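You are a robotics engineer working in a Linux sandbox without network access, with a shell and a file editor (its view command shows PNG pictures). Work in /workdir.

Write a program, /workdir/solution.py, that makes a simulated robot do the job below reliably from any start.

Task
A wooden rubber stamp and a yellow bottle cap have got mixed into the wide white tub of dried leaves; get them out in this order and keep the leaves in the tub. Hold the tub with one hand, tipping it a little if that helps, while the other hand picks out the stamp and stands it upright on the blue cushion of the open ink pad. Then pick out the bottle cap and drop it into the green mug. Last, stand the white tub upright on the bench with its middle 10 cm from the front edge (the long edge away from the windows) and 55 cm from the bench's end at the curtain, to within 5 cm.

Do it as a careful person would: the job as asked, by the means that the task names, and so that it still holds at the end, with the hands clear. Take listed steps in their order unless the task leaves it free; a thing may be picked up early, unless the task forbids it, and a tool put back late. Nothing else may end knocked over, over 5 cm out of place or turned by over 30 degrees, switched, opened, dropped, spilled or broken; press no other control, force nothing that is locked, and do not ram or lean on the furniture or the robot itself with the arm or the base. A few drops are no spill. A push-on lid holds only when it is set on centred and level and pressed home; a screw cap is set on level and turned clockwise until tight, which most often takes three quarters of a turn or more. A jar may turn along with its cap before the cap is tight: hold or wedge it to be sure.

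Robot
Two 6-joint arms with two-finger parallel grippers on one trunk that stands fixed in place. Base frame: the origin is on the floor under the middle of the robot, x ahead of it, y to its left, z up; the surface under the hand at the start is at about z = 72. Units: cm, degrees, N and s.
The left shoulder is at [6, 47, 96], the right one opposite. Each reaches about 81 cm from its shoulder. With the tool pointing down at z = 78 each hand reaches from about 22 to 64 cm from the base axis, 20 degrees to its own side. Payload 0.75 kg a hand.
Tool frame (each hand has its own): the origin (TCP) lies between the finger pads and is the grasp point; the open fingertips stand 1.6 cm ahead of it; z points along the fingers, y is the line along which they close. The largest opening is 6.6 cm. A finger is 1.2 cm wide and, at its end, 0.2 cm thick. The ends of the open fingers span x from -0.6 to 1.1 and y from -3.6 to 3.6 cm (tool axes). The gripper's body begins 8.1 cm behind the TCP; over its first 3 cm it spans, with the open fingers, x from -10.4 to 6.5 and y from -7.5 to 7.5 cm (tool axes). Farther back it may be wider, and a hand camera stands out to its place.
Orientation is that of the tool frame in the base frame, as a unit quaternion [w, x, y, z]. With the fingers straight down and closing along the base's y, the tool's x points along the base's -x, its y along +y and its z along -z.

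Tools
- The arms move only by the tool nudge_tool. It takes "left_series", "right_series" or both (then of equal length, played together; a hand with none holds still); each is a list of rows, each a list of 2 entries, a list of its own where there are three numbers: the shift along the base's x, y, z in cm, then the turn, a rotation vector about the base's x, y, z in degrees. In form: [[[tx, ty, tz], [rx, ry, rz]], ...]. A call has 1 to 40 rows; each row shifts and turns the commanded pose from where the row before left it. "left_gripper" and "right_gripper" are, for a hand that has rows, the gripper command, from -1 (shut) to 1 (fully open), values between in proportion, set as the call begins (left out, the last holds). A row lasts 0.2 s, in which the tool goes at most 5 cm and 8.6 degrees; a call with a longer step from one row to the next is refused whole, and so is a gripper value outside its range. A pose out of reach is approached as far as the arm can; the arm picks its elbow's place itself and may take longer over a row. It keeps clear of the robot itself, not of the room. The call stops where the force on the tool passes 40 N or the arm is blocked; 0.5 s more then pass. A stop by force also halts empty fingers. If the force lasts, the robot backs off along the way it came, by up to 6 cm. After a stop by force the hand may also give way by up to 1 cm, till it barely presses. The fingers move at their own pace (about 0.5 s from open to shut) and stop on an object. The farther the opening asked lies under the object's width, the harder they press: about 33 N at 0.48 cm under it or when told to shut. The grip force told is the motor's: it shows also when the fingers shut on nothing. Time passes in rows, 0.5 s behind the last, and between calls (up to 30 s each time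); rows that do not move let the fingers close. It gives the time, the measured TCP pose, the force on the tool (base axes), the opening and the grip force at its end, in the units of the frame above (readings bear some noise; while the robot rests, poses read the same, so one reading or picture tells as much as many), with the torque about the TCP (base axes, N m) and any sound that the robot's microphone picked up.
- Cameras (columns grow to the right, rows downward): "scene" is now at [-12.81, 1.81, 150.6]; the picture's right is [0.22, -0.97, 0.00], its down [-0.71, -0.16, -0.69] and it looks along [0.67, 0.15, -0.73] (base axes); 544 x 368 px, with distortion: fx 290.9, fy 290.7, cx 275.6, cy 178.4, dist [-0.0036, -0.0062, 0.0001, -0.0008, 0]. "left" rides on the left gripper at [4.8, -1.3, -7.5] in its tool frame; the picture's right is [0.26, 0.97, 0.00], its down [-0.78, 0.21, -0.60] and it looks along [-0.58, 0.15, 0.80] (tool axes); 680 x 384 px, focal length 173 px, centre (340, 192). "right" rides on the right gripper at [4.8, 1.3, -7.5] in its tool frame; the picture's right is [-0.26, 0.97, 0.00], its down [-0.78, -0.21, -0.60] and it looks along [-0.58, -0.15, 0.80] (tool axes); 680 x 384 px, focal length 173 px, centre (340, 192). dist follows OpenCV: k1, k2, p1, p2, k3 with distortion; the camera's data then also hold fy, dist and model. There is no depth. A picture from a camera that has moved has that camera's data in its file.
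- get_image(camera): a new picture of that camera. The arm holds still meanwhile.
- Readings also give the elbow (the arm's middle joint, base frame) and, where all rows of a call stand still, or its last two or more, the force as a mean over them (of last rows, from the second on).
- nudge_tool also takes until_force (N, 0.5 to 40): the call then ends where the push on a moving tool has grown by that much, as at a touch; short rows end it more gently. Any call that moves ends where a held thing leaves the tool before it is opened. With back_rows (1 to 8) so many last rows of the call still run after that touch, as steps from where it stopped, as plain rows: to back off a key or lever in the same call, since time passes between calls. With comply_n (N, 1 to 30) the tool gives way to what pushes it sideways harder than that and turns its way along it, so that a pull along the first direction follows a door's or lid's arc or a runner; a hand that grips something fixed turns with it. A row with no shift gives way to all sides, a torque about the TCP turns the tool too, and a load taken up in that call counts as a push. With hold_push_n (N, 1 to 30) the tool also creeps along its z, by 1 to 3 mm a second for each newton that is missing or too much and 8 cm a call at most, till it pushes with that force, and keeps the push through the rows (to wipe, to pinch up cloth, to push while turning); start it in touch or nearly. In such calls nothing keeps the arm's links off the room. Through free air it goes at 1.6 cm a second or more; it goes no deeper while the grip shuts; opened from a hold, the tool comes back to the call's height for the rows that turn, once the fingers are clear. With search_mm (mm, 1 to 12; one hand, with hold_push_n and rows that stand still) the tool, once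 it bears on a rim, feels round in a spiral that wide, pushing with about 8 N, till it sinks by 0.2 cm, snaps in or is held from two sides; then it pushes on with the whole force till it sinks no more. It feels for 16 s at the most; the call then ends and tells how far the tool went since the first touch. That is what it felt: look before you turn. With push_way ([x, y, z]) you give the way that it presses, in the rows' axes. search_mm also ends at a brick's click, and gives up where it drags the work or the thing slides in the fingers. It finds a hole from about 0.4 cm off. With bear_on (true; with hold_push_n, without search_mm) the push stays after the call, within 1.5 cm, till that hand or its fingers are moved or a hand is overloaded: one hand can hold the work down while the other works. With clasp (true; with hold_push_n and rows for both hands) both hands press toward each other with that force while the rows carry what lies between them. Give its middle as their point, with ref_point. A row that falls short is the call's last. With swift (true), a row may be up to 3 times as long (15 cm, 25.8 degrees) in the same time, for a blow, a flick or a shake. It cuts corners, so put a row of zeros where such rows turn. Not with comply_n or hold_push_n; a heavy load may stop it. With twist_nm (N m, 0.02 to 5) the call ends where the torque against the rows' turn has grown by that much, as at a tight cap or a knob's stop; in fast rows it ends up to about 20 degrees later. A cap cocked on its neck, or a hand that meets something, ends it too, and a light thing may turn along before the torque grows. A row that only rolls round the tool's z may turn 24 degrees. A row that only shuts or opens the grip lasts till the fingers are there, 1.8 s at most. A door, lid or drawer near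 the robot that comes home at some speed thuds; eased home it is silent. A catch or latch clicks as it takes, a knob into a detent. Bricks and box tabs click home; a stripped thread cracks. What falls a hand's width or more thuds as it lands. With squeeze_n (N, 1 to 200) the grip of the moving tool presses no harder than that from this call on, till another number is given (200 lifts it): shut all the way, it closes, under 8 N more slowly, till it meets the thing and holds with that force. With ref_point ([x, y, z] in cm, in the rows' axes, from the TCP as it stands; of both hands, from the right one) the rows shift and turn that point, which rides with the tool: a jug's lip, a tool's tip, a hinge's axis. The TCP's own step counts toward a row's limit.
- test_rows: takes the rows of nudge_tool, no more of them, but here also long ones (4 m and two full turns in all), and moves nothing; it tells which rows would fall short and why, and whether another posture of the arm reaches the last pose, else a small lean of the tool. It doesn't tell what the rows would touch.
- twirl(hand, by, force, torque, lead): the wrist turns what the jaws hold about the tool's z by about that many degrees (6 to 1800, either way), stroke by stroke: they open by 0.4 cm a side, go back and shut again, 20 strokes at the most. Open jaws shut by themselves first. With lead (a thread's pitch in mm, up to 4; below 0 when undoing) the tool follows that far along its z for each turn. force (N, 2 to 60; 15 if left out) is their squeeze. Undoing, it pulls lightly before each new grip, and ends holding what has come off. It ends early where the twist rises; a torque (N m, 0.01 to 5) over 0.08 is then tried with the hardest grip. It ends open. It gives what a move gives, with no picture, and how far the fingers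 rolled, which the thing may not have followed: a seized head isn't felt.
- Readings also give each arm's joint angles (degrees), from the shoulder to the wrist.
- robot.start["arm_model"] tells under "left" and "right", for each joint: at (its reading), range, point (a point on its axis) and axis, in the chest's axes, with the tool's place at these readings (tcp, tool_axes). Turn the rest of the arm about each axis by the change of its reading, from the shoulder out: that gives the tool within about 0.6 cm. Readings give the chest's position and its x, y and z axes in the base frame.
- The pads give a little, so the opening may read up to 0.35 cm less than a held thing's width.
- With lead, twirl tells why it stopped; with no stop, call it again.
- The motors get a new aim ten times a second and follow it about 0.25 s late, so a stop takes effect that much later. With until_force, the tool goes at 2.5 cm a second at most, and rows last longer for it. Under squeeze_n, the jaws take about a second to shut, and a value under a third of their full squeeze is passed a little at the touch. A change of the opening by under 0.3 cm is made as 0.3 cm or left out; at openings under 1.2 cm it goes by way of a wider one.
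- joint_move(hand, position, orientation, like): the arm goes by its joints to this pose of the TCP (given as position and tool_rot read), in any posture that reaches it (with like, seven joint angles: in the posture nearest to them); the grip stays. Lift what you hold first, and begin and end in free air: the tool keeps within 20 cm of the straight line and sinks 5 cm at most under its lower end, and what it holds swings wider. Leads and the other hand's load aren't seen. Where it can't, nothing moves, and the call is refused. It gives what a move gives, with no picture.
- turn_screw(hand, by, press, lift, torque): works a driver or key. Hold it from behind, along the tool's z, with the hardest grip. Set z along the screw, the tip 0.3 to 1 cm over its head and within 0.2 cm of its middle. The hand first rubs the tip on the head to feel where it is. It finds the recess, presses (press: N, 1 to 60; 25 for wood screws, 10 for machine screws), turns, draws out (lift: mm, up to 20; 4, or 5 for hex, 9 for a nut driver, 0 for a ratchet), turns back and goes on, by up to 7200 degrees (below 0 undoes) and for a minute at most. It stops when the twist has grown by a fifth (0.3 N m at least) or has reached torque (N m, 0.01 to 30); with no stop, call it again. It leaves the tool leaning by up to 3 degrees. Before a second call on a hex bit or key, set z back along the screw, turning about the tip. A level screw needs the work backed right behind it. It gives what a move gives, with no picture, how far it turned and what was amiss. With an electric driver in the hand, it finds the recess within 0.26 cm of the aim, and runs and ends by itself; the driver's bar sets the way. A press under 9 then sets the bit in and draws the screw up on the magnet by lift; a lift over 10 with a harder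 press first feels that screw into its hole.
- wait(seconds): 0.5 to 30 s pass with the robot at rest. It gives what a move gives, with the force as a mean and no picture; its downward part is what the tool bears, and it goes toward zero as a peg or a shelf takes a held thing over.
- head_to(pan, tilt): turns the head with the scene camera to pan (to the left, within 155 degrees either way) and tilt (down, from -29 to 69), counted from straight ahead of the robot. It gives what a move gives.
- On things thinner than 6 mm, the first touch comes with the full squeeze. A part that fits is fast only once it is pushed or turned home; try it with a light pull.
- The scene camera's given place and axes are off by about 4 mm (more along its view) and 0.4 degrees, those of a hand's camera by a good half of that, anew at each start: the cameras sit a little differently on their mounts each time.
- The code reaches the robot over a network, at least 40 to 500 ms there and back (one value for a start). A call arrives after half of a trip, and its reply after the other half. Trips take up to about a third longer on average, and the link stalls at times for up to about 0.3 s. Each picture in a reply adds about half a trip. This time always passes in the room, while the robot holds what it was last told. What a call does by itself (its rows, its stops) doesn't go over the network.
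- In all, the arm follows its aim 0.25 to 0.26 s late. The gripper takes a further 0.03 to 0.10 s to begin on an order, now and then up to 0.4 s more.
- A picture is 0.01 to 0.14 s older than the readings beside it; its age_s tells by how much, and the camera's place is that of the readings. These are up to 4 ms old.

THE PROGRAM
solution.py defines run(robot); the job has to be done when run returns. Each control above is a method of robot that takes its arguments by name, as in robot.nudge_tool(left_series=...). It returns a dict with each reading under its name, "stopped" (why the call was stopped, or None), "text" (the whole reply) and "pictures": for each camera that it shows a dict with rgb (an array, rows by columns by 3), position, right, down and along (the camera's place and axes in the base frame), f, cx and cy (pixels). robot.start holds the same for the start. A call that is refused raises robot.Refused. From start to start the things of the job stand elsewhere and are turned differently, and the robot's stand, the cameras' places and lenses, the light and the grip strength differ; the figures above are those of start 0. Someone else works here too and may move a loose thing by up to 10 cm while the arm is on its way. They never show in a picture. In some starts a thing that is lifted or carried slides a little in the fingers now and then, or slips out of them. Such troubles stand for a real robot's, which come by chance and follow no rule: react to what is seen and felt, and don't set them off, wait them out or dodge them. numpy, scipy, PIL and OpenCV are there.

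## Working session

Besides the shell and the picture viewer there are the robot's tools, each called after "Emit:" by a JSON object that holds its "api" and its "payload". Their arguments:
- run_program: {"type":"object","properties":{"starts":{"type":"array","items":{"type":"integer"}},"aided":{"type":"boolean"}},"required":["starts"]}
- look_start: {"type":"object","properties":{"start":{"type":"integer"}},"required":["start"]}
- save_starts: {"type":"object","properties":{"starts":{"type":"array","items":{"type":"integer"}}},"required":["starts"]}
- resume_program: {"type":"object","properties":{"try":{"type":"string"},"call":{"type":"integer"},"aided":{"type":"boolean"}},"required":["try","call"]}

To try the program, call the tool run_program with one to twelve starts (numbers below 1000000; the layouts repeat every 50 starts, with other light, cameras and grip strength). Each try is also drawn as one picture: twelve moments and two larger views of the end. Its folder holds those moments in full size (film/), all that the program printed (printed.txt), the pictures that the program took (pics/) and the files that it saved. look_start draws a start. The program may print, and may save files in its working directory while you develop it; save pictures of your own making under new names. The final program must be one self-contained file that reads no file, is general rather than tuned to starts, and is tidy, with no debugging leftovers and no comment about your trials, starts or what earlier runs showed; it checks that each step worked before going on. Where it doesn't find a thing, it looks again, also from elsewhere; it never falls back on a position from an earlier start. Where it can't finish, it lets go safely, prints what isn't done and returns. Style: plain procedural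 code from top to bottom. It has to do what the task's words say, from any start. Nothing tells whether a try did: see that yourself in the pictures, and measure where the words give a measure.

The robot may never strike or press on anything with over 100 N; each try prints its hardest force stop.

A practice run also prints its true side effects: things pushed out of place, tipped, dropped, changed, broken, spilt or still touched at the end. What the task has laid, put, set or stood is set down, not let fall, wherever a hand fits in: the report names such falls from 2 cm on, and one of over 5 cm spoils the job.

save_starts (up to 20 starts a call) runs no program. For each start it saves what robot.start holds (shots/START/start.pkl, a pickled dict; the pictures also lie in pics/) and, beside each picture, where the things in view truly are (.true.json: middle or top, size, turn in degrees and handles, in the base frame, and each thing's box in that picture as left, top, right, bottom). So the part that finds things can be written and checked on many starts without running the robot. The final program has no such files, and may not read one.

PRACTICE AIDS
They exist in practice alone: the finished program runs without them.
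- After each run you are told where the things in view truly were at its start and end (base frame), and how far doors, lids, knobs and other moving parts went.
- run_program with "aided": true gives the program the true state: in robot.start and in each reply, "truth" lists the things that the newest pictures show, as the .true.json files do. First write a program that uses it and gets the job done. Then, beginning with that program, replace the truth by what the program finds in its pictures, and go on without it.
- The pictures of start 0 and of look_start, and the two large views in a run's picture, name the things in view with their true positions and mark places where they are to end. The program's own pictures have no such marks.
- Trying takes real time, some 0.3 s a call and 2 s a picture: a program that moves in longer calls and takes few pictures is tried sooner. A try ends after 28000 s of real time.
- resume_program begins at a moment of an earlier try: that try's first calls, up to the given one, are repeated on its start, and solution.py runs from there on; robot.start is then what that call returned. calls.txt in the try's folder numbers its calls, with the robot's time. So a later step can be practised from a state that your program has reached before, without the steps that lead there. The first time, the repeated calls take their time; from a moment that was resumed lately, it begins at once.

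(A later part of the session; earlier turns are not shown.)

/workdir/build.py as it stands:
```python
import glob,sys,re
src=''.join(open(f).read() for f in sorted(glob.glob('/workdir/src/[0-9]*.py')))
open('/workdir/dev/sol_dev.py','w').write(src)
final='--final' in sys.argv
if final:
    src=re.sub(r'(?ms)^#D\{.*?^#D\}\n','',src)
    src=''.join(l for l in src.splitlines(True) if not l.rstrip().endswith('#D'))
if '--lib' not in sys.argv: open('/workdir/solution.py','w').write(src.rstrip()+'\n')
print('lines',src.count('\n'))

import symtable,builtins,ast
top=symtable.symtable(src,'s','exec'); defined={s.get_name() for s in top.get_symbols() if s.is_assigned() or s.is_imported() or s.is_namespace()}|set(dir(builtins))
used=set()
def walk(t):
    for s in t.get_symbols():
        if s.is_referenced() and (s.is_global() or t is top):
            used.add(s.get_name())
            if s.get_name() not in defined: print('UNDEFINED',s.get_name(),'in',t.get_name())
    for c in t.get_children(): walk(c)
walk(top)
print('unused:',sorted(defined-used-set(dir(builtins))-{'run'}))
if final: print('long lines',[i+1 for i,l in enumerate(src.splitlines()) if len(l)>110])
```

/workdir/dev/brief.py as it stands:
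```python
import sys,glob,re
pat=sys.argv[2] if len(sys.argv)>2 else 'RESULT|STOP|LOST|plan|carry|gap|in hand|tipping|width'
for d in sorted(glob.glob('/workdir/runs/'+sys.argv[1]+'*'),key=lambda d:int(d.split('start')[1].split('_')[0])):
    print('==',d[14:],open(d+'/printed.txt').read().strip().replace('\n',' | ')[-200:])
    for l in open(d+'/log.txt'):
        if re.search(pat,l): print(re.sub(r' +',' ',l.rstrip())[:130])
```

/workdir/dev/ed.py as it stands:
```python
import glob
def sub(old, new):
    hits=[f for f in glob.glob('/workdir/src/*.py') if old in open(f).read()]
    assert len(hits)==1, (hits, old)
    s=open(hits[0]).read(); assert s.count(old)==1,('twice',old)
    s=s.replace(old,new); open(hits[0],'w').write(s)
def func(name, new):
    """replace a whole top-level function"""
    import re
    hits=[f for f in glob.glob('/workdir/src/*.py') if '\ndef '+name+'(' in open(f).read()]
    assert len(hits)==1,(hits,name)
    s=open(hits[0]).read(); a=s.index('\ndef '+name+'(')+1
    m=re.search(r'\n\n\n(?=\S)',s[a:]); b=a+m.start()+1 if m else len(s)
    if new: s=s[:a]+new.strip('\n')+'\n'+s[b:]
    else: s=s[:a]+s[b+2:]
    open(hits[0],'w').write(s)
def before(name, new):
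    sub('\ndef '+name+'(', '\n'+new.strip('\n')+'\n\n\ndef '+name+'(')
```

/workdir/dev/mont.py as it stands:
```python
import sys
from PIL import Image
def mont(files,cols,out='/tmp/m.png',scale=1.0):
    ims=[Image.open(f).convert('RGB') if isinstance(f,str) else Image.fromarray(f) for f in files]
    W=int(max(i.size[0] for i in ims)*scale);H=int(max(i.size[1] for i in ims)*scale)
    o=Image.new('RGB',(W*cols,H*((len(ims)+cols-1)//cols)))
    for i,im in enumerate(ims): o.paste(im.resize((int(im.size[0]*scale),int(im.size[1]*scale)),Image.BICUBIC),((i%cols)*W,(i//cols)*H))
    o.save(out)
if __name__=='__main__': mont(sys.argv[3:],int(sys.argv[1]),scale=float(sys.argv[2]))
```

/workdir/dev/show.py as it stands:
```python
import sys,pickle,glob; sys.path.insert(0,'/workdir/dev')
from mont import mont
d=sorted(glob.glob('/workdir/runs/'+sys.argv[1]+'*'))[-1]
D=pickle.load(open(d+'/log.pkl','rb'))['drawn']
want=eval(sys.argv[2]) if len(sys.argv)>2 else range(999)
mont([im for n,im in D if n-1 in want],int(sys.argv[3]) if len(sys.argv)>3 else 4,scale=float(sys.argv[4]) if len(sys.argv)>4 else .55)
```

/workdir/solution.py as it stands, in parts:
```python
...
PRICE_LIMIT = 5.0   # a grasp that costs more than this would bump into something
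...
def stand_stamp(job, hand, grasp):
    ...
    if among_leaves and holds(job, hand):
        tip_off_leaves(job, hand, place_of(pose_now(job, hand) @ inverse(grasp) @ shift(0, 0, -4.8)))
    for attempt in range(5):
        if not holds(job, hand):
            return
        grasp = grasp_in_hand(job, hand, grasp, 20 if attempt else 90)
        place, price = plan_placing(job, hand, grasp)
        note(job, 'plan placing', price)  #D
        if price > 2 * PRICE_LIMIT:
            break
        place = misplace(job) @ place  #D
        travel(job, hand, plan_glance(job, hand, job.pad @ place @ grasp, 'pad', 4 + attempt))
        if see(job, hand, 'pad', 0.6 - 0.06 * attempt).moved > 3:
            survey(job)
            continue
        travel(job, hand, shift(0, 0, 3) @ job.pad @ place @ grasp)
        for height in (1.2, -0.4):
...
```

Emit:
{"api": "run_program", "payload": {"starts": [93,96,146,143,196,145], "aided": false}}

```text
start 93: the program ran to its end; ended at 414 s after 229 calls; force stops 0; side effects: none; picture: runs/051_start93/film.png
truly, at the start (base frame, cm): leaf tub middle [49.6, -3.9, 74.8], turned -90.0 degrees; rubber stamp middle [50.7, -3.7, 76.3], turned -89.0 degrees; pad top [54.3, 24.1, 73.4], turned -10.0 degrees; lid middle [47.3, -4.0, 73.0], turned -90.0 degrees; mug middle [55.7, -27.1, 76.8], turned -178.0 degrees; packing bench top [63.5, -16.0, 72.0], turned -90.0 degrees; ink pad middle [55.0, 27.6, 72.8], turned -10.0 degrees
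truly, at the end (base frame, cm): leaf tub middle [37.6, -4.1, 74.8], turned 179.0 degrees; rubber stamp middle [55.3, 23.6, 77.3], turned -2.0 degrees; pad top [54.4, 24.1, 73.4], turned -10.0 degrees; mug middle [55.7, -27.1, 76.8], turned -178.0 degrees; packing bench top [63.5, -16.0, 72.0], turned -90.0 degrees; ink pad middle [55.0, 27.6, 72.8], turned -10.0 degrees
truly, parts that move: crimping iron jaw turns from 16 (shut) to 0 (open) degrees: 16 at the start, 16 to 16 on the way, 16 at the end; scale lid turns from 0 (shut) to 180 (open) degrees: 180 at the start, 180 to 180 on the way, 180 at the end; scale power key slides from 0 (shut) to 2 (open) mm: -0 at the start, -0 to -0 on the way, -0 at the end; scale tare key slides from 0 (shut) to 2 (open) mm: -0 at the start, -0 to -0 on the way, -0 at the end; crimping iron switch slides from 0 (shut) to 7 (open) mm: 7 at the start, 7 to 7 on the way, 7 at the end
Done: the stamp is on the cushion, the cap in the mug and the tub at its place.
time 413.7 pictures 55

start 96: the program ran to its end; ended at 461 s after 224 calls; force stops 0; side effects: none; picture: runs/051_start96/film.png
truly, at the start (base frame, cm): leaf tub middle [44.6, 1.1, 74.8], turned -90.0 degrees; rubber stamp middle [45.6, 1.3, 76.3], turned -89.0 degrees; pad top [48.2, 28.1, 73.4], turned 152.0 degrees; lid middle [42.3, 1.0, 73.0], turned -90.0 degrees; mug middle [38.8, -15.6, 76.7], turned 130.0 degrees; packing bench top [58.5, -11.0, 72.0], turned -90.0 degrees; ink pad middle [46.5, 24.9, 72.8], turned 152.0 degrees; unsealed tea bag middle [59.9, 21.3, 72.5], its own corners [[62.1, 25.3, 72.6], [56.7, 24.6, 72.6], [57.7, 17.7, 72.5], [63.1, 18.4, 72.5]], 100% lying open; crimping iron jaw middle [60.1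, 5.7, 73.5], turned to 16.0 degrees (shut 16.0, open 0.0); mini crimping iron middle [63.2, 3.8, 73.5], turned 93.0 degrees
truly, at the end (base frame, cm): leaf tub middle [32.8, -1.1, 74.8], turned 131.0 degrees; rubber stamp middle [48.3, 27.9, 77.3], turned -27.0 degrees; pad top [48.2, 28.1, 73.4], turned 152.0 degrees; mug middle [38.8, -15.6, 76.7], turned 130.0 degrees; packing bench top [58.5, -11.0, 72.0], turned -90.0 degrees; ink pad middle [46.5, 24.9, 72.8], turned 152.0 degrees; dried leaf middle [64.5, 44.8, 72.4], turned 15.0 degrees; dried leaf middle [65.1, 39.4, 72.4], turned -15.0 degrees; unsealed tea bag middle [59.9, 21.3, 72.5], its own corners [[62.1, 25.3, 72.6], [56.7, 24.6, 72.6], [57.7, 17.7, 72.5], [63.1, 18.4, 72.5]], 100% lying open; crimping iron cord middle [65.3, -39.0, 72.9]
truly, parts that move: crimping iron jaw turns from 16 (shut) to 0 (open) degrees: 16 at the start, 16 to 16 on the way, 16 at the end; scale lid turns from 0 (shut) to 180 (open) degrees: 180 at the start, 180 to 180 on the way, 180 at the end; scale power key slides from 0 (shut) to 2 (open) mm: -0 at the start, -0 to -0 on the way, -0 at the end; scale tare key slides from 0 (shut) to 2 (open) mm: -0 at the start, -0 to -0 on the way, -0 at the end; crimping iron switch slides from 0 (shut) to 7 (open) mm: 7 at the start, 7 to 7 on the way, 7 at the end
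Done: the stamp is on the cushion, the cap in the mug and the tub at its place.
time 461.2 pictures 53

start 146: the program ran to its end; ended at 493 s after 246 calls; force stops 0; side effects: none; picture: runs/051_start146/film.png
truly, at the start (base frame, cm): leaf tub middle [44.6, 1.1, 74.8], turned -90.0 degrees; rubber stamp middle [45.6, 1.3, 76.3], turned -89.0 degrees; pad top [48.2, 28.1, 73.4], turned 152.0 degrees; lid middle [42.3, 1.0, 73.0], turned -90.0 degrees; mug middle [38.8, -15.6, 76.7], turned 130.0 degrees; packing bench top [58.5, -11.0, 72.0], turned -90.0 degrees; ink pad middle [46.5, 24.9, 72.8], turned 152.0 degrees
truly, at the end (base frame, cm): leaf tub middle [32.5, -0.3, 74.8], turned -116.0 degrees; rubber stamp middle [48.6, 27.9, 77.3], turned -27.0 degrees; pad top [48.2, 28.1, 73.4], turned 152.0 degrees; mug middle [38.8, -15.6, 76.7], turned 130.0 degrees; packing bench top [58.5, -11.0, 72.0], turned -90.0 degrees; ink pad middle [46.5, 24.9, 72.8], turned 152.0 degrees; dried leaf middle [64.5, 44.8, 72.4], turned 15.0 degrees; dried leaf middle [65.2, 39.4, 72.4], turned -15.0 degrees; unsealed tea bag middle [59.9, 21.3, 72.5], its own corners [[62.1, 25.3, 72.6], [56.7, 24.6, 72.6], [57.7, 17.6, 72.5], [63.1, 18.4, 72.5]], 100% lying open; crimping iron cord middle [65.2, -39.0, 72.9]; leaf sack middle [72.7, -25.7, 90.8], turned -90.0 degrees
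truly, parts that move: crimping iron jaw turns from 16 (shut) to 0 (open) degrees: 16 at the start, 16 to 16 on the way, 16 at the end; scale lid turns from 0 (shut) to 180 (open) degrees: 180 at the start, 180 to 180 on the way, 180 at the end; scale power key slides from 0 (shut) to 2 (open) mm: -0 at the start, -0 to -0 on the way, -0 at the end; scale tare key slides from 0 (shut) to 2 (open) mm: -0 at the start, -0 to -0 on the way, -0 at the end; crimping iron switch slides from 0 (shut) to 7 (open) mm: 7 at the start, 7 to 7 on the way, 7 at the end
Done: the stamp is on the cushion, the cap in the mug and the tub at its place.
time 492.5 pictures 60

start 143: the program ran to its end; ended at 433 s after 233 calls; force stops 0; side effects: none; picture: runs/051_start143/film.png
truly, at the start (base frame, cm): leaf tub middle [49.6, -3.9, 74.8], turned -90.0 degrees; rubber stamp middle [50.7, -3.7, 76.3], turned -89.0 degrees; pad top [54.3, 24.1, 73.4], turned -10.0 degrees; lid middle [47.3, -4.0, 73.0], turned -90.0 degrees; mug middle [55.7, -27.1, 76.8], turned -178.0 degrees; packing bench top [63.5, -16.0, 72.0], turned -90.0 degrees
truly, at the end (base frame, cm): leaf tub middle [37.1, -4.5, 74.8], turned 121.0 degrees; rubber stamp middle [55.0, 24.1, 77.3], turned -6.0 degrees; pad top [54.4, 24.1, 73.4], turned -10.0 degrees; mug middle [55.7, -27.1, 76.8], turned -178.0 degrees; packing bench top [63.5, -16.0, 72.0], turned -90.0 degrees; ink pad middle [55.0, 27.6, 72.8], turned -10.0 degrees
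truly, parts that move: crimping iron jaw turns from 16 (shut) to 0 (open) degrees: 16 at the start, 16 to 16 on the way, 16 at the end; scale lid turns from 0 (shut) to 180 (open) degrees: 180 at the start, 180 to 180 on the way, 180 at the end; scale power key slides from 0 (shut) to 2 (open) mm: -0 at the start, -0 to -0 on the way, -0 at the end; scale tare key slides from 0 (shut) to 2 (open) mm: -0 at the start, -0 to -0 on the way, -0 at the end; crimping iron switch slides from 0 (shut) to 7 (open) mm: 7 at the start, 7 to 7 on the way, 7 at the end
Done: the stamp is on the cushion, the cap in the mug and the tub at its place.
time 432.9 pictures 55

start 196: the program ran to its end; ended at 395 s after 221 calls; force stops 1, the hardest at 40 N; side effects: none; picture: runs/051_start196/film.png
truly, at the start (base frame, cm): leaf tub middle [44.6, 1.1, 74.8], turned -90.0 degrees; rubber stamp middle [45.6, 1.3, 76.3], turned -89.0 degrees; pad top [48.2, 28.1, 73.4], turned 152.0 degrees; lid middle [42.3, 1.0, 73.0], turned -90.0 degrees; mug middle [38.8, -15.6, 76.7], turned 130.0 degrees; packing bench top [58.5, -11.0, 72.0], turned -90.0 degrees; ink pad middle [46.5, 24.9, 72.8], turned 152.0 degrees; crimping iron jaw middle [60.1, 5.7, 73.5], turned to 16.0 degrees (shut 16.0, open 0.0); unsealed tea bag middle [59.9, 21.3, 72.5], its own corners [[62.1, 25.3, 72.6], [56.7, 24.6, 72.6], [57.7, 17.7, 72.5], [63.1, 18.4, 72.5]], 100% lying open; mini crimping iron middle [63.2, 3.8, 73.5], turned 93.0 degrees
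truly, at the end (base frame, cm): leaf tub middle [32.1, -0.2, 74.8], turned 125.0 degrees; rubber stamp middle [48.7, 27.7, 77.3], turned -28.0 degrees; pad top [48.2, 28.1, 73.4], turned 152.0 degrees; mug middle [38.8, -15.6, 76.7], turned 130.0 degrees; packing bench top [58.5, -11.0, 72.0], turned -90.0 degrees; ink pad middle [46.5, 24.9, 72.8], turned 152.0 degrees; crimping iron cord middle [65.3, -39.0, 72.9]; dried leaf middle [64.5, 44.8, 72.4], turned 15.0 degrees; dried leaf middle [65.1, 39.4, 72.4], turned -15.0 degrees; unsealed tea bag middle [59.9, 21.3, 72.5], its own corners [[62.1, 25.3, 72.6], [56.7, 24.6, 72.6], [57.7, 17.7, 72.5], [63.1, 18.4, 72.5]], 100% lying open; leaf sack middle [72.7, -25.7, 90.8], turned -90.0 degrees
truly, parts that move: crimping iron jaw turns from 16 (shut) to 0 (open) degrees: 16 at the start, 16 to 16 on the way, 16 at the end; scale lid turns from 0 (shut) to 180 (open) degrees: 180 at the start, 180 to 180 on the way, 180 at the end; crimping iron switch slides from 0 (shut) to 7 (open) mm: 7 at the start, 7 to 7 on the way, 7 at the end; scale power key slides from 0 (shut) to 2 (open) mm: -0 at the start, -0 to -0 on the way, -0 at the end; scale tare key slides from 0 (shut) to 2 (open) mm: -0 at the start, -0 to -0 on the way, -0 at the end
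Done: the stamp is on the cushion, the cap in the mug and the tub at its place.
time 394.5 pictures 53

start 145: the program ran to its end; ended at 325 s after 184 calls; force stops 0; side effects: none; picture: runs/051_start145/film.png
truly, at the start (base frame, cm): leaf tub middle [44.6, 1.1, 74.8], turned -90.0 degrees; rubber stamp middle [45.6, 1.3, 76.3], turned -89.0 degrees; pad top [48.4, 23.1, 73.4], turned 49.0 degrees; lid middle [42.3, 1.0, 73.0], turned -90.0 degrees; mug middle [33.0, -14.0, 76.7], turned -36.0 degrees; packing bench top [58.5, -11.0, 72.0], turned -90.0 degrees; ink pad middle [45.7, 25.5, 72.8], turned 49.0 degrees
truly, at the end (base frame, cm): leaf tub middle [32.8, -1.4, 74.8], turned -158.0 degrees; rubber stamp middle [48.7, 22.7, 77.3], turned -126.0 degrees; pad top [48.4, 23.1, 73.4], turned 49.0 degrees; lid middle [32.9, -13.5, 73.3], turned -88.0 degrees; mug middle [33.0, -14.0, 76.7], turned -36.0 degrees; packing bench top [58.5, -11.0, 72.0], turned -90.0 degrees; ink pad middle [45.7, 25.5, 72.8], turned 49.0 degrees; dried leaf middle [64.5, 44.8, 72.4], turned 15.0 degrees; unsealed tea bag middle [59.9, 21.3, 72.5], its own corners [[62.1, 25.3, 72.6], [56.7, 24.6, 72.6], [57.7, 17.7, 72.5], [63.1, 18.4, 72.5]], 100% lying open; crimping iron cord middle [65.3, -39.0, 72.9]
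truly, parts that move: crimping iron jaw turns from 16 (shut) to 0 (open) degrees: 16 at the start, 16 to 16 on the way, 16 at the end; scale lid turns from 0 (shut) to 180 (open) degrees: 180 at the start, 180 to 180 on the way, 180 at the end; scale power key slides from 0 (shut) to 2 (open) mm: -0 at the start, -0 to -0 on the way, -0 at the end; scale tare key slides from 0 (shut) to 2 (open) mm: -0 at the start, -0 to -0 on the way, -0 at the end; crimping iron switch slides from 0 (shut) to 7 (open) mm: 7 at the start, 7 to 7 on the way, 7 at the end
Done: the stamp is on the cushion, the cap in the mug and the tub at its place.
time 324.9 pictures 46
```

```bash
cd /workdir && python dev/brief.py 051 "RESULT|STOP|LOST|BLOCK|plan|carry|gap|drop|in hand" | cut -c1-190; grep -n -B14 -A14 "STOP" runs/051_start196/log.txt | cut -c1-220; cat dev/leaves.py
```

```text
== 051_start93 Done: the stamp is on the cushion, the cap in the mug and the tub at its place. | time 413.7 pictures 55
 34.5 RESULT stamp [0.51 -28.7 5.20] -80.8 0.00
 34.5 plan stamp True 7.73 [-159.4 45.3 22.3 0.00 0.30 0.91 0.34 -147.1 -30.0 0.79 0.00 0.00]
 34.5 plan moved stamp 0.90 [144.7 24.9 16.5 0.00 0.30 0.95 2.56 -100.4 45.3 0.09 -11.5 7.88]
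 34.5 carry hand=right grip=[-141.7 -0.24 1.00] end=[39.1 4.52] yaw=0.11 bow=1.90 price=0.02
 91.5 RESULT stamp [-12.2 -22.9 5.20] -83.4 0.00
 91.5 plan stamp True 0.75 [147.2 25.5 15.6 0.00 0.30 0.97 -1.07 -102.3 42.9 0.27 0.00 0.00]
136.9 replan stamp 0.45 [147.5 25.5 15.1 0.00 0.30 0.65 -1.33 -257.0 -46.2 0.34 0.00 0.00]
143.0 gap 1.73 off [0.04 -0.01 0.06]
159.8 in hand [0.05 0.28 -0.05] [1.07 0.36 1.11] 0.95 width 2.63
159.8 plan placing 4.88
168.3 in hand [-0.00 0.08 0.01] [3.23 0.90 -1.25] 0.89 width 2.63
171.2 in hand [0.05 0.19 -0.10] [2.18 -0.12 -0.90] 0.92 width 2.63
195.6 RESULT stamp [1.06 -0.55 6.20] 7.17 0.00
210.2 plan cap True 57.3 [-40.0 16.8 0.83 0.29 -33.4 56.2 0.73 0.00 0.00 0.00]
210.2 plan moved cap 0.92 [7.80 21.0 0.74 -0.02 -13.5 -55.0 0.48 -3.37 -15.6 -101.7]
210.2 carry hand=right grip=[-97.8 0.11 0.45] end=[35.9 -11.3] yaw=-101.7 bow=-0.03 price=0.00
266.1 plan cap True 0.44 [0.13 21.7 0.96 0.01 -17.6 -53.2 0.16 0.00 0.00 0.00]
302.6 replan cap 0.29 [7.05 20.4 0.90 -0.01 -52.9 -5.51 0.31 0.00 0.00 0.00]
309.8 gap 1.07 off [0.03 0.12 0.04]
334.5 drop [0.06 0.04 -0.30] 176.0
349.8 RESULT cap in mug 0.76
358.3 RESULT tub [-2.59 -6.53] goal [38.8 -4.29]
358.3 carry hand=right grip=[-94.6 0.05 0.06] end=[38.8 -4.29] yaw=0.11 bow=-0.01 price=0.00
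399.9 RESULT tub [-0.10 0.10] goal [38.8 -4.29]
407.0 RESULT stamp [0.94 -0.55 6.20] 8.46 0.00
== 051_start96 Done: the stamp is on the cushion, the cap in the mug and the tub at its place. | time 461.2 pictures 53
 19.9 RESULT stamp [-10.5 25.1 5.20] -62.7 0.00
 19.9 plan stamp True 4.23 [-179.9 24.4 40.0 0.00 0.30 0.77 -0.53 -108.2 52.1 0.42 0.00 0.00]
 19.9 plan moved stamp 0.61 [119.6 39.5 3.52 0.00 0.30 0.29 0.94 -107.4 37.4 0.98 -11.9 6.30]
 19.9 carry hand=right grip=[-127.6 0.06 0.79] end=[32.3 7.00] yaw=0.00 bow=0.02 price=0.00
 86.2 RESULT stamp [3.22 25.1 5.20] -64.7 0.00
 86.2 plan stamp True 0.42 [124.1 39.1 3.49 0.00 0.30 0.15 1.80 -106.4 38.1 0.64 0.00 0.00]
131.7 replan stamp 0.69 [124.7 38.2 3.45 0.00 0.30 0.29 -0.26 -225.2 5.57 0.31 0.00 0.00]
139.2 gap 1.30 off [-0.13 -0.10 0.04]
158.6 in hand [0.15 0.01 -0.05] [-3.61 -2.22 0.96] 0.96 width 2.50
158.6 plan placing 0.40
167.1 in hand [0.14 -0.11 -0.03] [0.76 0.75 0.61] 0.97 width 2.50
169.9 in hand [-0.01 -0.03 0.10] [-0.87 -1.08 -0.39] 0.96 width 2.50
191.2 RESULT stamp [-0.10 0.30 6.20] 0.13 0.00
208.8 plan cap True 23.6 [-40.0 25.7 0.80 0.22 -39.4 50.1 0.38 0.00 0.00 0.00]
208.8 plan moved cap 1.34 [0.12 25.1 0.78 -0.16 -14.7 -46.4 0.02 8.06 -8.64 -146.3]
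208.8 carry hand=left grip=[-128.5 -3.18 0.69] end=[40.0 -1.84] yaw=-144.4 bow=2.33 price=0.07
289.1 plan cap True 0.34 [0.49 24.0 0.94 0.08 -17.2 -52.4 0.35 0.00 0.00 0.00]
337.1 replan cap 0.60 [-8.07 21.5 0.99 -0.18 59.2 0.05 0.14 0.00 0.00 0.00]
347.1 gap 1.02 off [0.38 0.12 -0.11]
374.3 drop [-0.04 -0.10 -0.11] 180.0
390.6 RESULT cap in mug 0.82
401.1 RESULT tub [7.76 -1.59] goal [32.4 -0.69]
401.1 carry hand=left grip=[-112.6 0.03 0.18] end=[32.4 -0.69] yaw=-0.09 bow=-0.01 price=0.00
449.0 RESULT tub [-0.18 0.05] goal [32.4 -0.69]
454.7 RESULT stamp [-0.12 0.15 6.20] 1.51 0.00
== 051_start143 Done: the stamp is on the cushion, the cap in the mug and the tub at its place. | time 432.9 pictures 55
 34.5 RESULT stamp [2.13 -28.0 5.20] -78.5 0.00
 34.5 plan stamp True 5.93 [17.7 44.2 16.7 0.00 0.30 0.38 1.27 -146.1 -36.5 0.38 0.00 0.00]
 34.5 plan moved stamp 0.76 [-48.4 25.9 6.06 0.00 0.30 0.07 -0.05 -96.7 41.0 0.24 -10.7 9.94]
 34.5 carry hand=right grip=[-119.6 0.31 0.07] end=[38.6 6.47] yaw=-0.01 bow=0.15 price=0.00
 94.4 RESULT stamp [-9.92 -20.1 5.20] -73.0 0.00
 94.4 plan stamp True 0.75 [-47.8 33.4 18.5 0.00 0.30 0.19 -1.76 -96.6 40.0 0.29 0.00 0.00]
136.2 replan stamp 0.62 [-50.6 30.2 12.2 0.00 0.30 0.14 -0.18 -123.5 -38.7 0.00 0.00 0.00]
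142.9 gap 1.58 off [0.04 -0.12 -0.10]
160.0 in hand [0.17 0.37 -0.01] [0.55 0.70 4.08] 0.94 width 2.64
160.0 plan placing 0.84
167.7 in hand [0.16 -0.23 -0.32] [-4.29 0.03 -1.98] 0.93 width 2.61
171.1 in hand [-0.14 0.06 0.25] [-1.34 1.78 -0.21] 0.80 width 2.61
193.5 RESULT stamp [0.61 -0.07 6.20] 5.01 0.00
209.3 plan cap True 106.3 [-30.5 10.6 0.65 0.50 -45.0 -52.0 0.01 0.00 0.00 0.00]
209.3 plan moved cap 1.01 [-0.00 22.7 0.79 0.02 -16.7 -51.3 0.89 -4.14 -3.92 -145.8]
209.3 carry hand=left grip=[-138.7 0.71 0.85] end=[33.9 2.20] yaw=-141.9 bow=3.87 price=0.38
279.9 plan cap True 0.44 [-3.64 18.5 0.95 0.01 -21.2 -55.0 0.46 0.00 0.00 0.00]
323.0 replan cap 0.96 [-11.0 20.0 0.74 -0.12 32.1 5.66 0.67 0.00 0.00 0.00]
329.7 gap 1.13 off [0.30 0.18 -0.03]
357.0 drop [-0.06 0.01 -0.18] 177.5
371.2 RESULT cap in mug 0.73
381.2 RESULT tub [-3.51 6.23] goal [37.2 -4.37]
381.2 carry hand=left grip=[-112.4 -0.05 0.29] end=[37.2 -4.37] yaw=-0.25 bow=0.00 price=0.00
418.4 RESULT tub [-0.01 -0.17] goal [37.2 -4.37]
425.8 RESULT stamp [0.63 -0.05 6.20] 2.32 0.00
== 051_start145 Done: the stamp is on the cushion, the cap in the mug and the tub at its place. | time 324.9 pictures 46
 18.7 RESULT stamp [-18.3 -12.1 5.20] 42.3 0.00
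 18.7 plan stamp True 0.88 [3.05 38.1 13.8 0.00 0.30 0.65 1.76 -138.2 -30.8 0.59 0.00 0.00]
 57.7 replan stamp 0.78 [3.87 37.9 14.4 0.00 0.30 0.91 1.14 -199.7 -17.4 0.98 0.00 0.00]
 63.2 gap 1.90 off [-0.04 -0.15 0.06]
 80.2 in hand [-0.09 -0.05 -0.10] [-0.04 3.85 0.84] 0.94 width 2.57
 80.2 plan placing 0.63
 88.0 in hand [-0.03 0.14 0.01] [-0.26 0.25 1.02] 0.97 width 2.57
 91.2 in hand [-0.09 -0.04 0.08] [-0.82 1.27 -1.56] 0.98 width 2.57
109.3 RESULT stamp [-0.29 -0.43 6.20] 4.79 0.00
125.5 plan cap True 71.0 [36.0 0.00 0.03 -0.50 -32.8 54.3 1.00 0.00 0.00 0.00]
125.5 plan moved cap 1.18 [0.77 23.7 0.80 0.07 -18.1 -54.9 0.48 0.22 -7.93 -86.4]
125.5 carry hand=right grip=[-115.5 -1.86 0.05] end=[44.8 -6.61] yaw=-86.3 bow=1.25 price=0.01
177.0 plan cap True 1.25 [14.4 15.7 0.91 -0.05 -1.42 -49.7 0.20 0.00 0.00 0.00]
216.1 replan cap 1.59 [16.5 16.7 0.81 -0.17 152.1 -8.18 0.43 0.00 0.00 0.00]
223.7 gap 0.94 off [0.13 -0.19 0.14]
248.4 drop [-0.05 -0.03 0.07] 179.8
263.7 RESULT cap in mug 0.84
270.5 RESULT tub [11.4 -6.77] goal [33.5 0.12]
270.5 carry hand=right grip=[18.0 0.99 0.75] end=[33.5 0.12] yaw=14.2 bow=-0.35 price=0.01
313.6 RESULT tub [-0.09 -0.02] goal [33.5 0.12]
318.9 RESULT stamp [-0.19 -0.40 6.20] 4.80 0.00
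== 051_start146 Done: the stamp is on the cushion, the cap in the mug and the tub at its place. | time 492.5 pictures 60
 20.9 RESULT stamp [-10.2 25.3 5.20] -63.4 0.00
 20.9 plan stamp True 4.75 [169.7 48.3 3.07 0.00 0.30 0.29 -10.0 -142.6 -28.3 0.48 0.00 0.00]
 20.9 plan moved stamp 0.78 [135.8 36.1 15.9 0.00 0.30 0.12 1.64 -99.4 45.1 0.76 -7.93 5.37]
 20.9 carry hand=left grip=[110.2 -0.23 0.98] end=[36.6 6.06] yaw=0.01 bow=0.06 price=0.00
 76.9 RESULT stamp [-0.45 23.7 5.20] -63.8 0.00
 76.9 plan stamp True 0.41 [135.7 37.3 2.96 0.00 0.30 0.43 0.29 -102.8 39.8 0.98 0.00 0.00]
118.0 replan stamp 0.34 [134.3 36.3 2.80 0.00 0.30 0.40 -0.28 -214.9 2.57 0.33 0.00 0.00]
126.0 gap 1.52 off [0.07 -0.06 0.15]
144.9 in hand [-0.08 0.15 0.12] [-3.15 -3.02 5.41] 0.96 width 2.65
144.9 plan placing 0.42
152.7 in hand [-0.13 0.05 0.23] [1.58 1.72 0.86] 0.93 width 2.65
155.1 in hand [0.02 0.02 0.02] [-0.64 -0.34 -1.05] 0.92 width 2.65
175.5 RESULT stamp [-0.36 0.25 6.20] -0.95 0.00
190.0 plan cap True 99.1 [-40.0 5.60 0.58 0.24 -33.7 56.1 0.32 0.00 0.00 0.00]
190.0 plan moved cap 1.10 [1.03 18.5 0.53 0.01 -14.6 -51.5 0.01 3.07 -8.31 -161.2]
190.0 carry hand=left grip=[-131.7 0.99 0.62] end=[39.9 -2.34] yaw=-150.0 bow=-1.85 price=1.64
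267.5 plan cap True 20.6 [-2.61 0.72 0.05 0.26 -45.0 56.0 0.84 0.00 0.00 0.00]
267.5 plan moved cap 0.75 [0.07 19.7 0.75 0.06 -15.9 -51.3 1.00 -0.14 0.11 118.0]
267.5 carry hand=right grip=[-61.1 -10.8 0.30] end=[40.3 -1.60] yaw=118.4 bow=6.48 price=0.42
329.8 plan cap True 1.58 [15.4 17.9 0.71 -0.34 0.51 -46.1 0.06 0.00 0.00 0.00]
373.7 replan cap 3.38 [35.4 14.3 0.91 -0.07 172.0 -6.51 0.13 0.00 0.00 0.00]
379.3 gap 0.65 off [-0.07 0.02 0.06]
407.9 drop [-0.17 -0.24 -0.28] 180.0
424.2 RESULT cap in mug 0.83
434.4 RESULT tub [8.00 -1.03] goal [32.4 -0.44]
434.4 carry hand=left grip=[152.9 -0.07 0.08] end=[32.4 -0.44] yaw=-0.10 bow=-0.03 price=0.00
480.4 RESULT tub [-0.04 0.11] goal [32.4 -0.44]
486.0 RESULT stamp [-0.43 0.08 6.20] 1.29 0.00
== 051_start196 Done: the stamp is on the cushion, the cap in the mug and the tub at its place. | time 394.5 pictures 53
 18.6 RESULT stamp [-9.79 25.1 5.20] -63.7 0.00
 18.6 plan stamp True 5.26 [-152.3 27.1 -26.0 0.00 0.30 0.21 5.79 -105.6 51.7 0.31 0.00 0.00]
 18.6 plan moved stamp 0.71 [133.0 43.4 3.02 0.00 0.30 0.47 0.06 -178.0 -24.7 0.50 -8.51 8.99]
 18.6 carry hand=left grip=[160.6 0.17 0.32] end=[36.4 9.21] yaw=0.03 bow=0.17 price=0.00
 73.3 RESULT stamp [1.97 20.7 5.20] -64.4 0.00
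 73.3 plan stamp True 0.52 [132.7 43.1 2.99 0.00 0.30 0.33 -0.13 -177.9 -25.0 0.92 0.00 0.00]
109.8 replan stamp 0.35 [136.0 42.4 2.60 0.00 0.30 0.47 -0.28 -107.6 35.5 0.43 0.00 0.00]
115.5 gap 1.81 off [0.02 -0.21 0.00]
131.6 in hand [0.15 0.11 -0.02] [-2.21 -1.65 0.69] 0.97 width 2.70
131.6 plan placing 1.17
141.5 in hand [-0.01 0.06 0.07] [1.12 1.46 -0.11] 0.94 width 2.70
143.4 in hand [-0.13 0.03 0.16] [-1.98 -1.12 -0.85] 0.93 width 2.70
163.8 RESULT stamp [-0.65 0.29 6.20] -1.06 0.00
179.6 plan cap True 108.5 [-40.0 22.6 0.73 0.50 -8.53 51.4 0.25 0.00 0.00 0.00]
179.6 plan moved cap 0.92 [0.04 23.8 0.55 -0.07 -17.4 -52.8 0.16 3.99 -11.3 -140.4]
179.6 carry hand=left grip=[-123.7 2.99 0.87] end=[40.3 -2.00] yaw=-140.3 bow=2.35 price=0.05
250.4 plan cap True 1.13 [4.42 16.3 0.94 0.16 -10.3 -50.7 0.23 0.00 0.00 0.00]
290.4 replan cap 0.42 [-5.22 18.4 0.97 -0.11 153.9 4.67 0.75 0.00 0.00 0.00]
298.0 gap 0.75 off [0.66 -0.02 -0.49]
302.2 STOPPED right stopped in row 11 (right hand): the force on the tool passed its limit at 40 N (the readings are from after th
321.6 drop [-0.16 -0.08 -0.33] 179.9
335.5 RESULT cap in mug 0.82
345.1 RESULT tub [6.23 -3.16] goal [32.6 -1.48]
345.1 carry hand=left grip=[-114.8 0.02 0.09] end=[32.6 -1.48] yaw=-4.13 bow=-0.50 price=0.00
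382.7 RESULT tub [-0.08 0.11] goal [32.6 -1.48]
388.7 RESULT stamp [-0.64 0.17 6.20] -0.81 0.00
174-289.4    move right 0 left [0.01 0.31 -0.94] [-0.51 0.24 0.69]
175-290.4    move right 1 left [0.08 -0.06 -0.01] [-0.04 -0.20 0.01]
176-290.4    see right tub pic 35 [-0.12 -0.70 -0.11] share 0.60
177-290.4       learn right err [0.12 0.70 0.11 -0.11 2.65] offs [-0.62 -1.17 0.49 0.91 0.54 -5.92]
178-290.4    refit cap [0.18 0.32 -0.01] share 0.62
179-290.4 replan cap 0.42 [-5.22 18.4 0.97 -0.11 153.9 4.67 0.75 0.00 0.00 0.00]
180-292.9    see right tub pic 36 [-0.02 0.17 -0.03] share 0.60
181-292.9       learn right err [0.02 -0.17 0.03 1.28 -0.96] offs [-0.67 -1.21 0.46 1.06 0.74 -3.45]
182-292.9    refit cap [0.06 -0.14 0.01] share 0.64
183-295.6    move right 0 left [0.15 0.22 0.98] [1.26 -0.68 -0.20]
184-296.8    move right 1 left [0.41 0.32 0.71] [1.03 -0.85 -0.02]
185-298.0    move right 2 left [0.39 0.27 0.67] [0.79 -0.79 -0.04]
186-298.0    gap 0.75 off [0.66 -0.02 -0.49]
187-299.5    fingers right 0 -> 3.07 13.7 None
188:302.2 STOPPED right stopped in row 11 (right hand): the force on the tool passed its limit at 40 N (the readings are from after the stop); the commanded pose is now the measured one [-10.9 -14.8 3.20]
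189-302.2    tipping [-159.3 2.15 3.96]
190-312.5    bend right [-1.19 -5.47 -0.76 -2.55 -2.73 1.02]
191-316.1    see right mug pic 40 [-0.81 0.34 0.04] share 0.61
192-316.1       learn right err [0.81 -0.34 -0.04 -4.09 1.47] offs [-0.61 -1.10 0.40 0.64 0.77 -2.32]
193-318.4    see right mug pic 41 [-0.37 0.34 0.11] share 0.63
194-318.4       learn right err [0.37 -0.34 -0.11 0.76 0.20] offs [-0.64 -1.02 0.41 0.58 0.80 -2.20]
195-320.5    move right 0 left [-0.31 -0.22 -0.32] [-0.43 0.61 -0.58]
196-321.6    move right 1 left [-0.16 -0.08 -0.33] [-0.08 0.28 -0.01]
197-321.6    drop [-0.16 -0.08 -0.33] 179.9
198-321.6    see right mug pic 42 [0.08 0.08 0.09] share 0.61
199-321.6       learn right err [-0.08 -0.08 -0.09 0.85 -0.70] offs [-0.66 -0.97 0.44 0.65 0.81 -2.31]
200-323.1    fingers right 3.67 -> 3.67 0.10 None
201-324.9    move right 0 left [0.08 0.13 0.05] [-0.06 -0.08 0.10]
202-326.1    fingers left 3.10 -> 3.07 0.00 None
import sys,re,pickle,glob; sys.path.insert(0,'/workdir/dev')
import numpy as np, cv2
from sol_dev import *
def specks(p,front):
    v=view_of(p); im=v.rgb.astype(np.float32)
    g=im[...,1]
    top=g-cv2.medianBlur(v.rgb[...,1],7).astype(np.float32)
    ring=cv2.dilate(cv2.medianBlur(v.rgb.max(2),5),np.ones((7,7),np.uint8)).astype(np.float32)
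    top=cv2.GaussianBlur(top,(0,0),0.7)
    q=np.int32(project(v,np.array([[front+1,-40,72],[front+27,-40,72],[front+27,42,72],[front+1,42,72]],float)))
    m=np.zeros(g.shape,np.uint8); cv2.fillConvexPoly(m,q,1)
    base=np.median(v.rgb.max(2)[m>0])
    med=cv2.medianBlur(v.rgb,7).astype(int)
    dark=cv2.dilate((med[...,0]-med[...,1]<2).astype(np.uint8),np.ones((7,7),np.uint8))
    ok=(m>0)&(ring<base+45)&(dark==0)&(top>11)&(top>=cv2.dilate(top,np.ones((3,3),np.uint8)))
    return ok.sum()
for run in sorted(sum([glob.glob('/workdir/runs/%s_*'%a) for a in sys.argv[1:]],[])):
    try: d=pickle.load(open(run+'/log.pkl','rb'))
    except Exception: continue
    L=open(run+'/log.txt').read().split('\n')
    if len(L)<30: continue
    front=[float(l.split()[2]) for l in L if ' front ' in l and 'None' not in l][0]
    sc=[p for p in d['pictures'] if np.asarray(p['rgb']).shape[1]==544]
    ev=[];last=None;lastz=0
    for l in L:
        w=l.split()
        if len(w)<2: continue
        if w[1]=='survey' and w[0]!=last: last=w[0]; ev.append('S')
        if w[1]=='pinch': ev.append('p%+.0f'%float(w[3]))
        if w[1]=='width': ev.append('C')
        if w[1]=='tipping': ev.append('stamp')
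        if w[1]=='RESULT' and w[2]=='cap': ev.append('cap')
        if w[1]=='SABOTAGE': ev.append('X')
    out=[];k=0
    for e in ev:
        if e=='S':
            out.append('[%d]'%specks(sc[k],front) if k<len(sc) else '[?]'); k+=1
        else: out.append(e)
    print(run.split('/')[-1],' '.join(out))
```

```bash
cd /workdir && sed -n 150,174p runs/051_start196/log.txt | cut -c1-200; python dev/leaves.py 051; python dev/show.py 051_start196 "[33,34,35,36,37,38,39]" 3 0.62; grep -n -B12 -A8 "plan placing" runs/051_start93/log.txt | cut -c1-200; grep "survey pad\|front" runs/051_start93/log.txt | head -8
```

```text
250.4    see right tub pic 30 [0.65 0.47 0.01] share 0.93
250.4       learn right err [-0.65 -0.47 -0.01 -0.52 -0.77] offs [-0.70 -1.48 1.36 0.64 -0.30 1.02]
250.4    cap [41.6 -1.29 73.1] from tub [0.80 0.42] share 0.73 score 273.6
250.4 plan cap True 1.13 [4.42 16.3 0.94 0.16 -10.3 -50.7 0.23 0.00 0.00 0.00]
257.8    move right 0 left [-0.26 -0.05 0.11] [-0.04 0.08 0.16]
258.8    fingers left 3.10 -> 3.07 0.20 None
258.8 survey tub [40.6 -2.42 77.7] share 0.95
258.8 survey mug [40.5 -18.1 81.6] share 0.95
258.8 survey pad [48.8 27.0 73.4] share 0.67
258.8    glance tub [-3.02 3.59 5.00 0.43]
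265.0    move left 0 left [-0.10 -0.01 -0.81] [0.44 0.32 0.30]
266.0    move left 1 left [-0.05 -0.02 -0.06] [-0.03 -0.07 -0.31]
266.0    see left tub pic 32 [0.16 -0.15 0.16] share 0.95
266.0       learn left err [-0.16 0.15 -0.16 -0.09 -1.15] offs [-1.15 0.67 -1.56 2.47 -0.90 -2.17]
268.1    see left tub pic 33 [-0.02 0.04 -0.09] share 0.66
268.1       learn left err [0.02 -0.04 0.09 0.15 -0.18] offs [-1.17 0.58 -1.57 2.61 -0.95 -2.49]
270.0    move left 0 left [-0.01 -0.15 0.06] [-0.24 -0.07 -0.03]
270.8    pinch [157.3 -50.7 0.23] off [-0.12 -0.05 0.10]
272.0    fingers left 2.50 -> 2.47 0.00 None
273.0    fingers left 1.85 -> 1.87 0.00 None
274.0    fingers left 1.25 -> 1.27 0.00 None
275.9    fingers left 0 -> 0.65 3.10 None
276.9    fingers left 0 -> 0.57 31.1 None
278.3    fingers right 4.05 -> 4.11 0.00 None
289.4    move right 0 left [0.01 0.31 -0.94] [-0.51 0.24 0.69]
051_start143 [3] [1] [1] [1] p+0 C [1] [2] p+40 stamp [0] p+1 C [1] [1] p-55 stamp cap [1] [1] p-0 C [1] [1]
051_start145 [2] [2] p-31 stamp [5] p-2 C [6] [6] p-50 stamp cap [6] [6] p+1 C [4] [4]
051_start146 [1] [1] p-0 C [6] [5] p+40 stamp [3] p+1 C [4] [4] p-11 C [5] [4] p-46 stamp cap [5] [5] p-0 C [4] [4]
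051_start196 [2] [4] p+0 C [6] [5] p-25 stamp [6] p+3 C [3] [3] p-51 stamp cap [4] [4] p+0 C [4] [4]
051_start93 [1] [1] [1] [1] p-0 C [2] [1] p+43 stamp [1] p+0 C [1] [2] p-53 stamp cap [2] [1] p+0 C [1] [1]
051_start96 [3] [2] p+0 C [8] [7] p+38 stamp [5] p-3 C [5] [5] p-52 stamp cap [5] [5] p+0 C [6] [6]
87-136.9    refit stamp [-0.03 0.00 0.04] share 0.72
88-136.9 replan stamp 0.45 [147.5 25.5 15.1 0.00 0.30 0.65 -1.33 -257.0 -46.2 0.34 0.00 0.00]
89-139.5    see left tub pic 17 [-0.03 -0.06 -0.00] share 0.76
90-139.5       learn left err [0.03 0.06 0.00 0.25 0.05] offs [0.03 -0.53 0.27 1.48 -0.13 -0.96]
91-139.5    refit stamp [0.02 0.03 0.06] share 0.73
92-142.0    move left 0 left [-0.19 0.12 -0.11] [0.11 0.24 0.12]
93-143.0    move left 1 left [0.01 0.01 -0.07] [0.04 -0.33 -0.06]
94-143.0    gap 1.73 off [0.04 -0.01 0.06]
95-144.5    fingers left 0 -> 2.63 32.7 None
96-147.1    move left 0 left [0.31 -0.20 -0.23] [0.23 -0.27 0.08]
97-147.1    tipping [79.0 44.7 0.52]
98-159.8    in hand [0.05 0.28 -0.05] [1.07 0.36 1.11] 0.95 width 2.63
99:159.8 plan placing 4.88
100-159.8    glance pad [-6.74 -5.67 4.18 0.88]
101-159.8    bend left [-0.53 -4.12 -4.36 -1.72 1.42 0.40]
102-165.8    see left pad pic 21 [-0.70 -0.38 -0.20] share 0.90
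103-165.8       learn left err [0.70 0.38 0.20 0.51 -0.15] offs [0.08 -0.56 0.07 1.62 -0.10 -0.71]
104-168.3    in hand [-0.00 0.08 0.01] [3.23 0.90 -1.25] 0.89 width 2.63
105-170.2    move left 0 left [-0.09 -0.12 -0.26] [-0.37 0.09 -0.12]
106-171.2    move left 1 left [-0.06 -0.08 -0.09] [0.18 0.07 -0.27]
107-171.2    in hand [0.05 0.19 -0.10] [2.18 -0.12 -0.90] 0.92 width 2.63
  7.2 survey pad [55.9 25.2 73.4] share 0.80
  9.5 survey pad [55.6 25.5 73.4] share 0.96
 11.5 survey pad [55.9 24.9 73.4] share 0.95
 19.1 front 28.8 35
 50.4 survey pad [56.0 24.9 73.4] share 0.97
 85.2 survey pad [56.0 24.9 73.4] share 0.91
101.5 survey pad [56.0 24.9 73.4] share 0.96
216.8 survey pad [55.9 24.9 73.4] share 0.73
```

View /tmp/m.png

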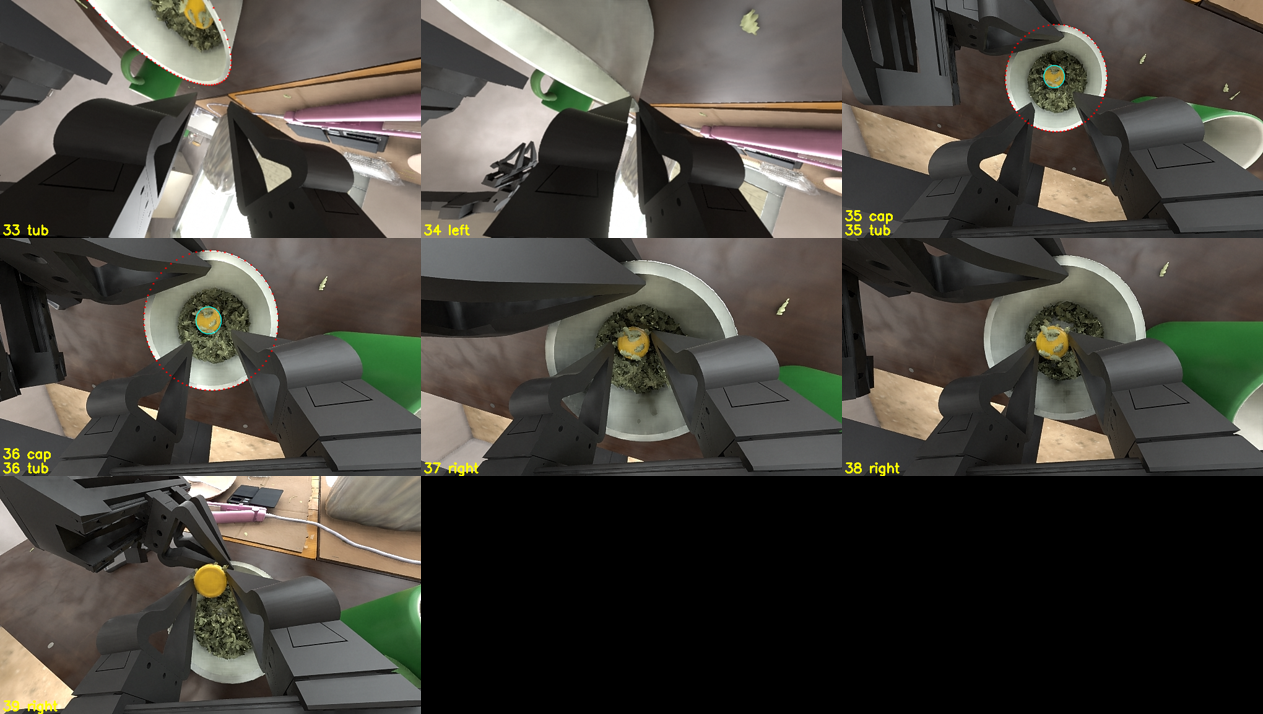

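```bash
cd /workdir && python - <<'EOF'
import sys; sys.path.insert(0,'/workdir/dev')
from ed import *
sub("if price > 2 * PRICE_LIMIT:","if price > 3 * PRICE_LIMIT:")
EOF
cp -r src dev/src_v11; python build.py --final; diff dev/sol_v10.py solution.py; cp solution.py dev/sol_v11.py
```

```text
lines 1592
unused: []
long lines []
316,318c316,318
< def silhouette(view, parts):
<     """The mask of convex parts whose corners are given as pixels."""
<     mask = np.zeros(view.image.shape, np.uint8)
---
> def silhouette(image, parts):
>     """The mask, in an image, of convex parts whose corners are given as pixels."""
>     mask = np.zeros(image.shape, np.uint8)
340c340
<     hidden = silhouette(near, [project(near, apply(view.camera, finger)) for finger in view.fingers])
---
>     hidden = silhouette(image, [project(near, apply(view.camera, finger)) for finger in view.fingers])
361c361
<         return (silhouette(near, each) for each in zip(*[project(near, part) for part in corners]))
---
>         return (silhouette(near.image, each) for each in zip(*[project(near, part) for part in corners]))
434c434
<     body = silhouette(green, [project(green, apply(mug, MUG_BODY))])
---
>     body = silhouette(green.image, [project(green, apply(mug, MUG_BODY))])
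713c713
<     """The stamp's pose on the cushion that is handiest with this grasp, in the cushion's frame."""
---
>     """The stamp's handiest pose on the cushion with this grasp, in the cushion's frame, and its cost."""
719c719,720
<     return stamp_on_pad(*minimise(cost, (0, -28), (1, 28), 120, 6)[0])
---
>     best, price = minimise(cost, (0, -28), (1, 28), 120, 6)
>     return stamp_on_pad(*best), price
1067,1068c1068,1072
< def survey(job, camera='scene'):
<     """Look for the tub, the pad and the mug, near their last places first; gives the view."""
---
> def survey(job, camera='scene', least=0.55):
>     """Look for the tub, the pad and the mug, near their last places first; gives the view.
> 
>     `least` tells how sure an outline has to be.
>     """
1073,1074c1077,1078
<         nearby = [] if old is None else [(place_of(old), 13, 0.5)]
<         anywhere = [((41, 0), (21, 50), 0.25 if name == 'pad' and not nearby else 0.55)]
---
>         nearby = [] if old is None else [(place_of(old), 13, least - 0.05)]
>         anywhere = [((41, 0), (21, 50), 0.25 if name == 'pad' and not nearby else least)]
1097c1101
<     Gives the scene camera's last view.
---
>     Later looks accept fainter outlines. Gives the scene camera's last view.
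1102c1106
<     for pan in (0, 15, -15):
---
>     for pan, least in ((0, 0.55), (15, 0.5), (-15, 0.45), (5, 0.35), (0, 0.25)):
1104c1108
<         view = survey(job)
---
>         view = survey(job, least=least)
1404a1409,1415
> def put_back(job, hand):
>     """Set what a hand holds down where it was taken."""
>     travel(job, hand, shift(0, 0, STAMP_LIFT) @ job.taken_at)
>     move(job, hand, job.taken_at, pace=1.0)
>     release(job, hand, CAP_OPENING)
> 
> 
1410c1421,1422
<     `spun` tells how far the stamp may have turned about its own axis.
---
>     `spun` tells how far the stamp may have turned about its own axis. Off the bench's dark strip,
>     wood colour counts only where the stamp hung before.
1412c1424,1426
<     tool, view = pose_now(job, hand), take_view(job, hand)
---
>     tool, view = pose_now(job, hand), against_strip(job, take_view(job, hand))
>     before = [project(view, apply(tool @ inverse(grasp), part)) for part in STAMP_PARTS]
>     view.off_strip &= silhouette(view.off_strip, before) == 0
1427c1441,1444
<     """Lift the stamp, tip the leaves off it, take it to the cushion, set it down and let go."""
---
>     """Lift the stamp, tip the leaves off it, take it to the cushion, set it down and let go.
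> 
>     If the cushion can't be reached with this grasp, the stamp is put back.
>     """
1437c1454,1456
<         place = plan_placing(job, hand, grasp)
---
>         place, price = plan_placing(job, hand, grasp)
>         if price > 3 * PRICE_LIMIT:
>             break
1453c1472,1473
<     raise Unfinished('the cushion could not be reached with the stamp')
---
>     job.stamp = job.taken_at @ inverse(grasp)
>     put_back(job, hand)
1544,1546c1564
<             travel(job, hand, shift(0, 0, STAMP_LIFT) @ job.taken_at)
<             move(job, hand, job.taken_at, pace=1.0)
<             release(job, hand, CAP_OPENING)
---
>             put_back(job, hand)
```

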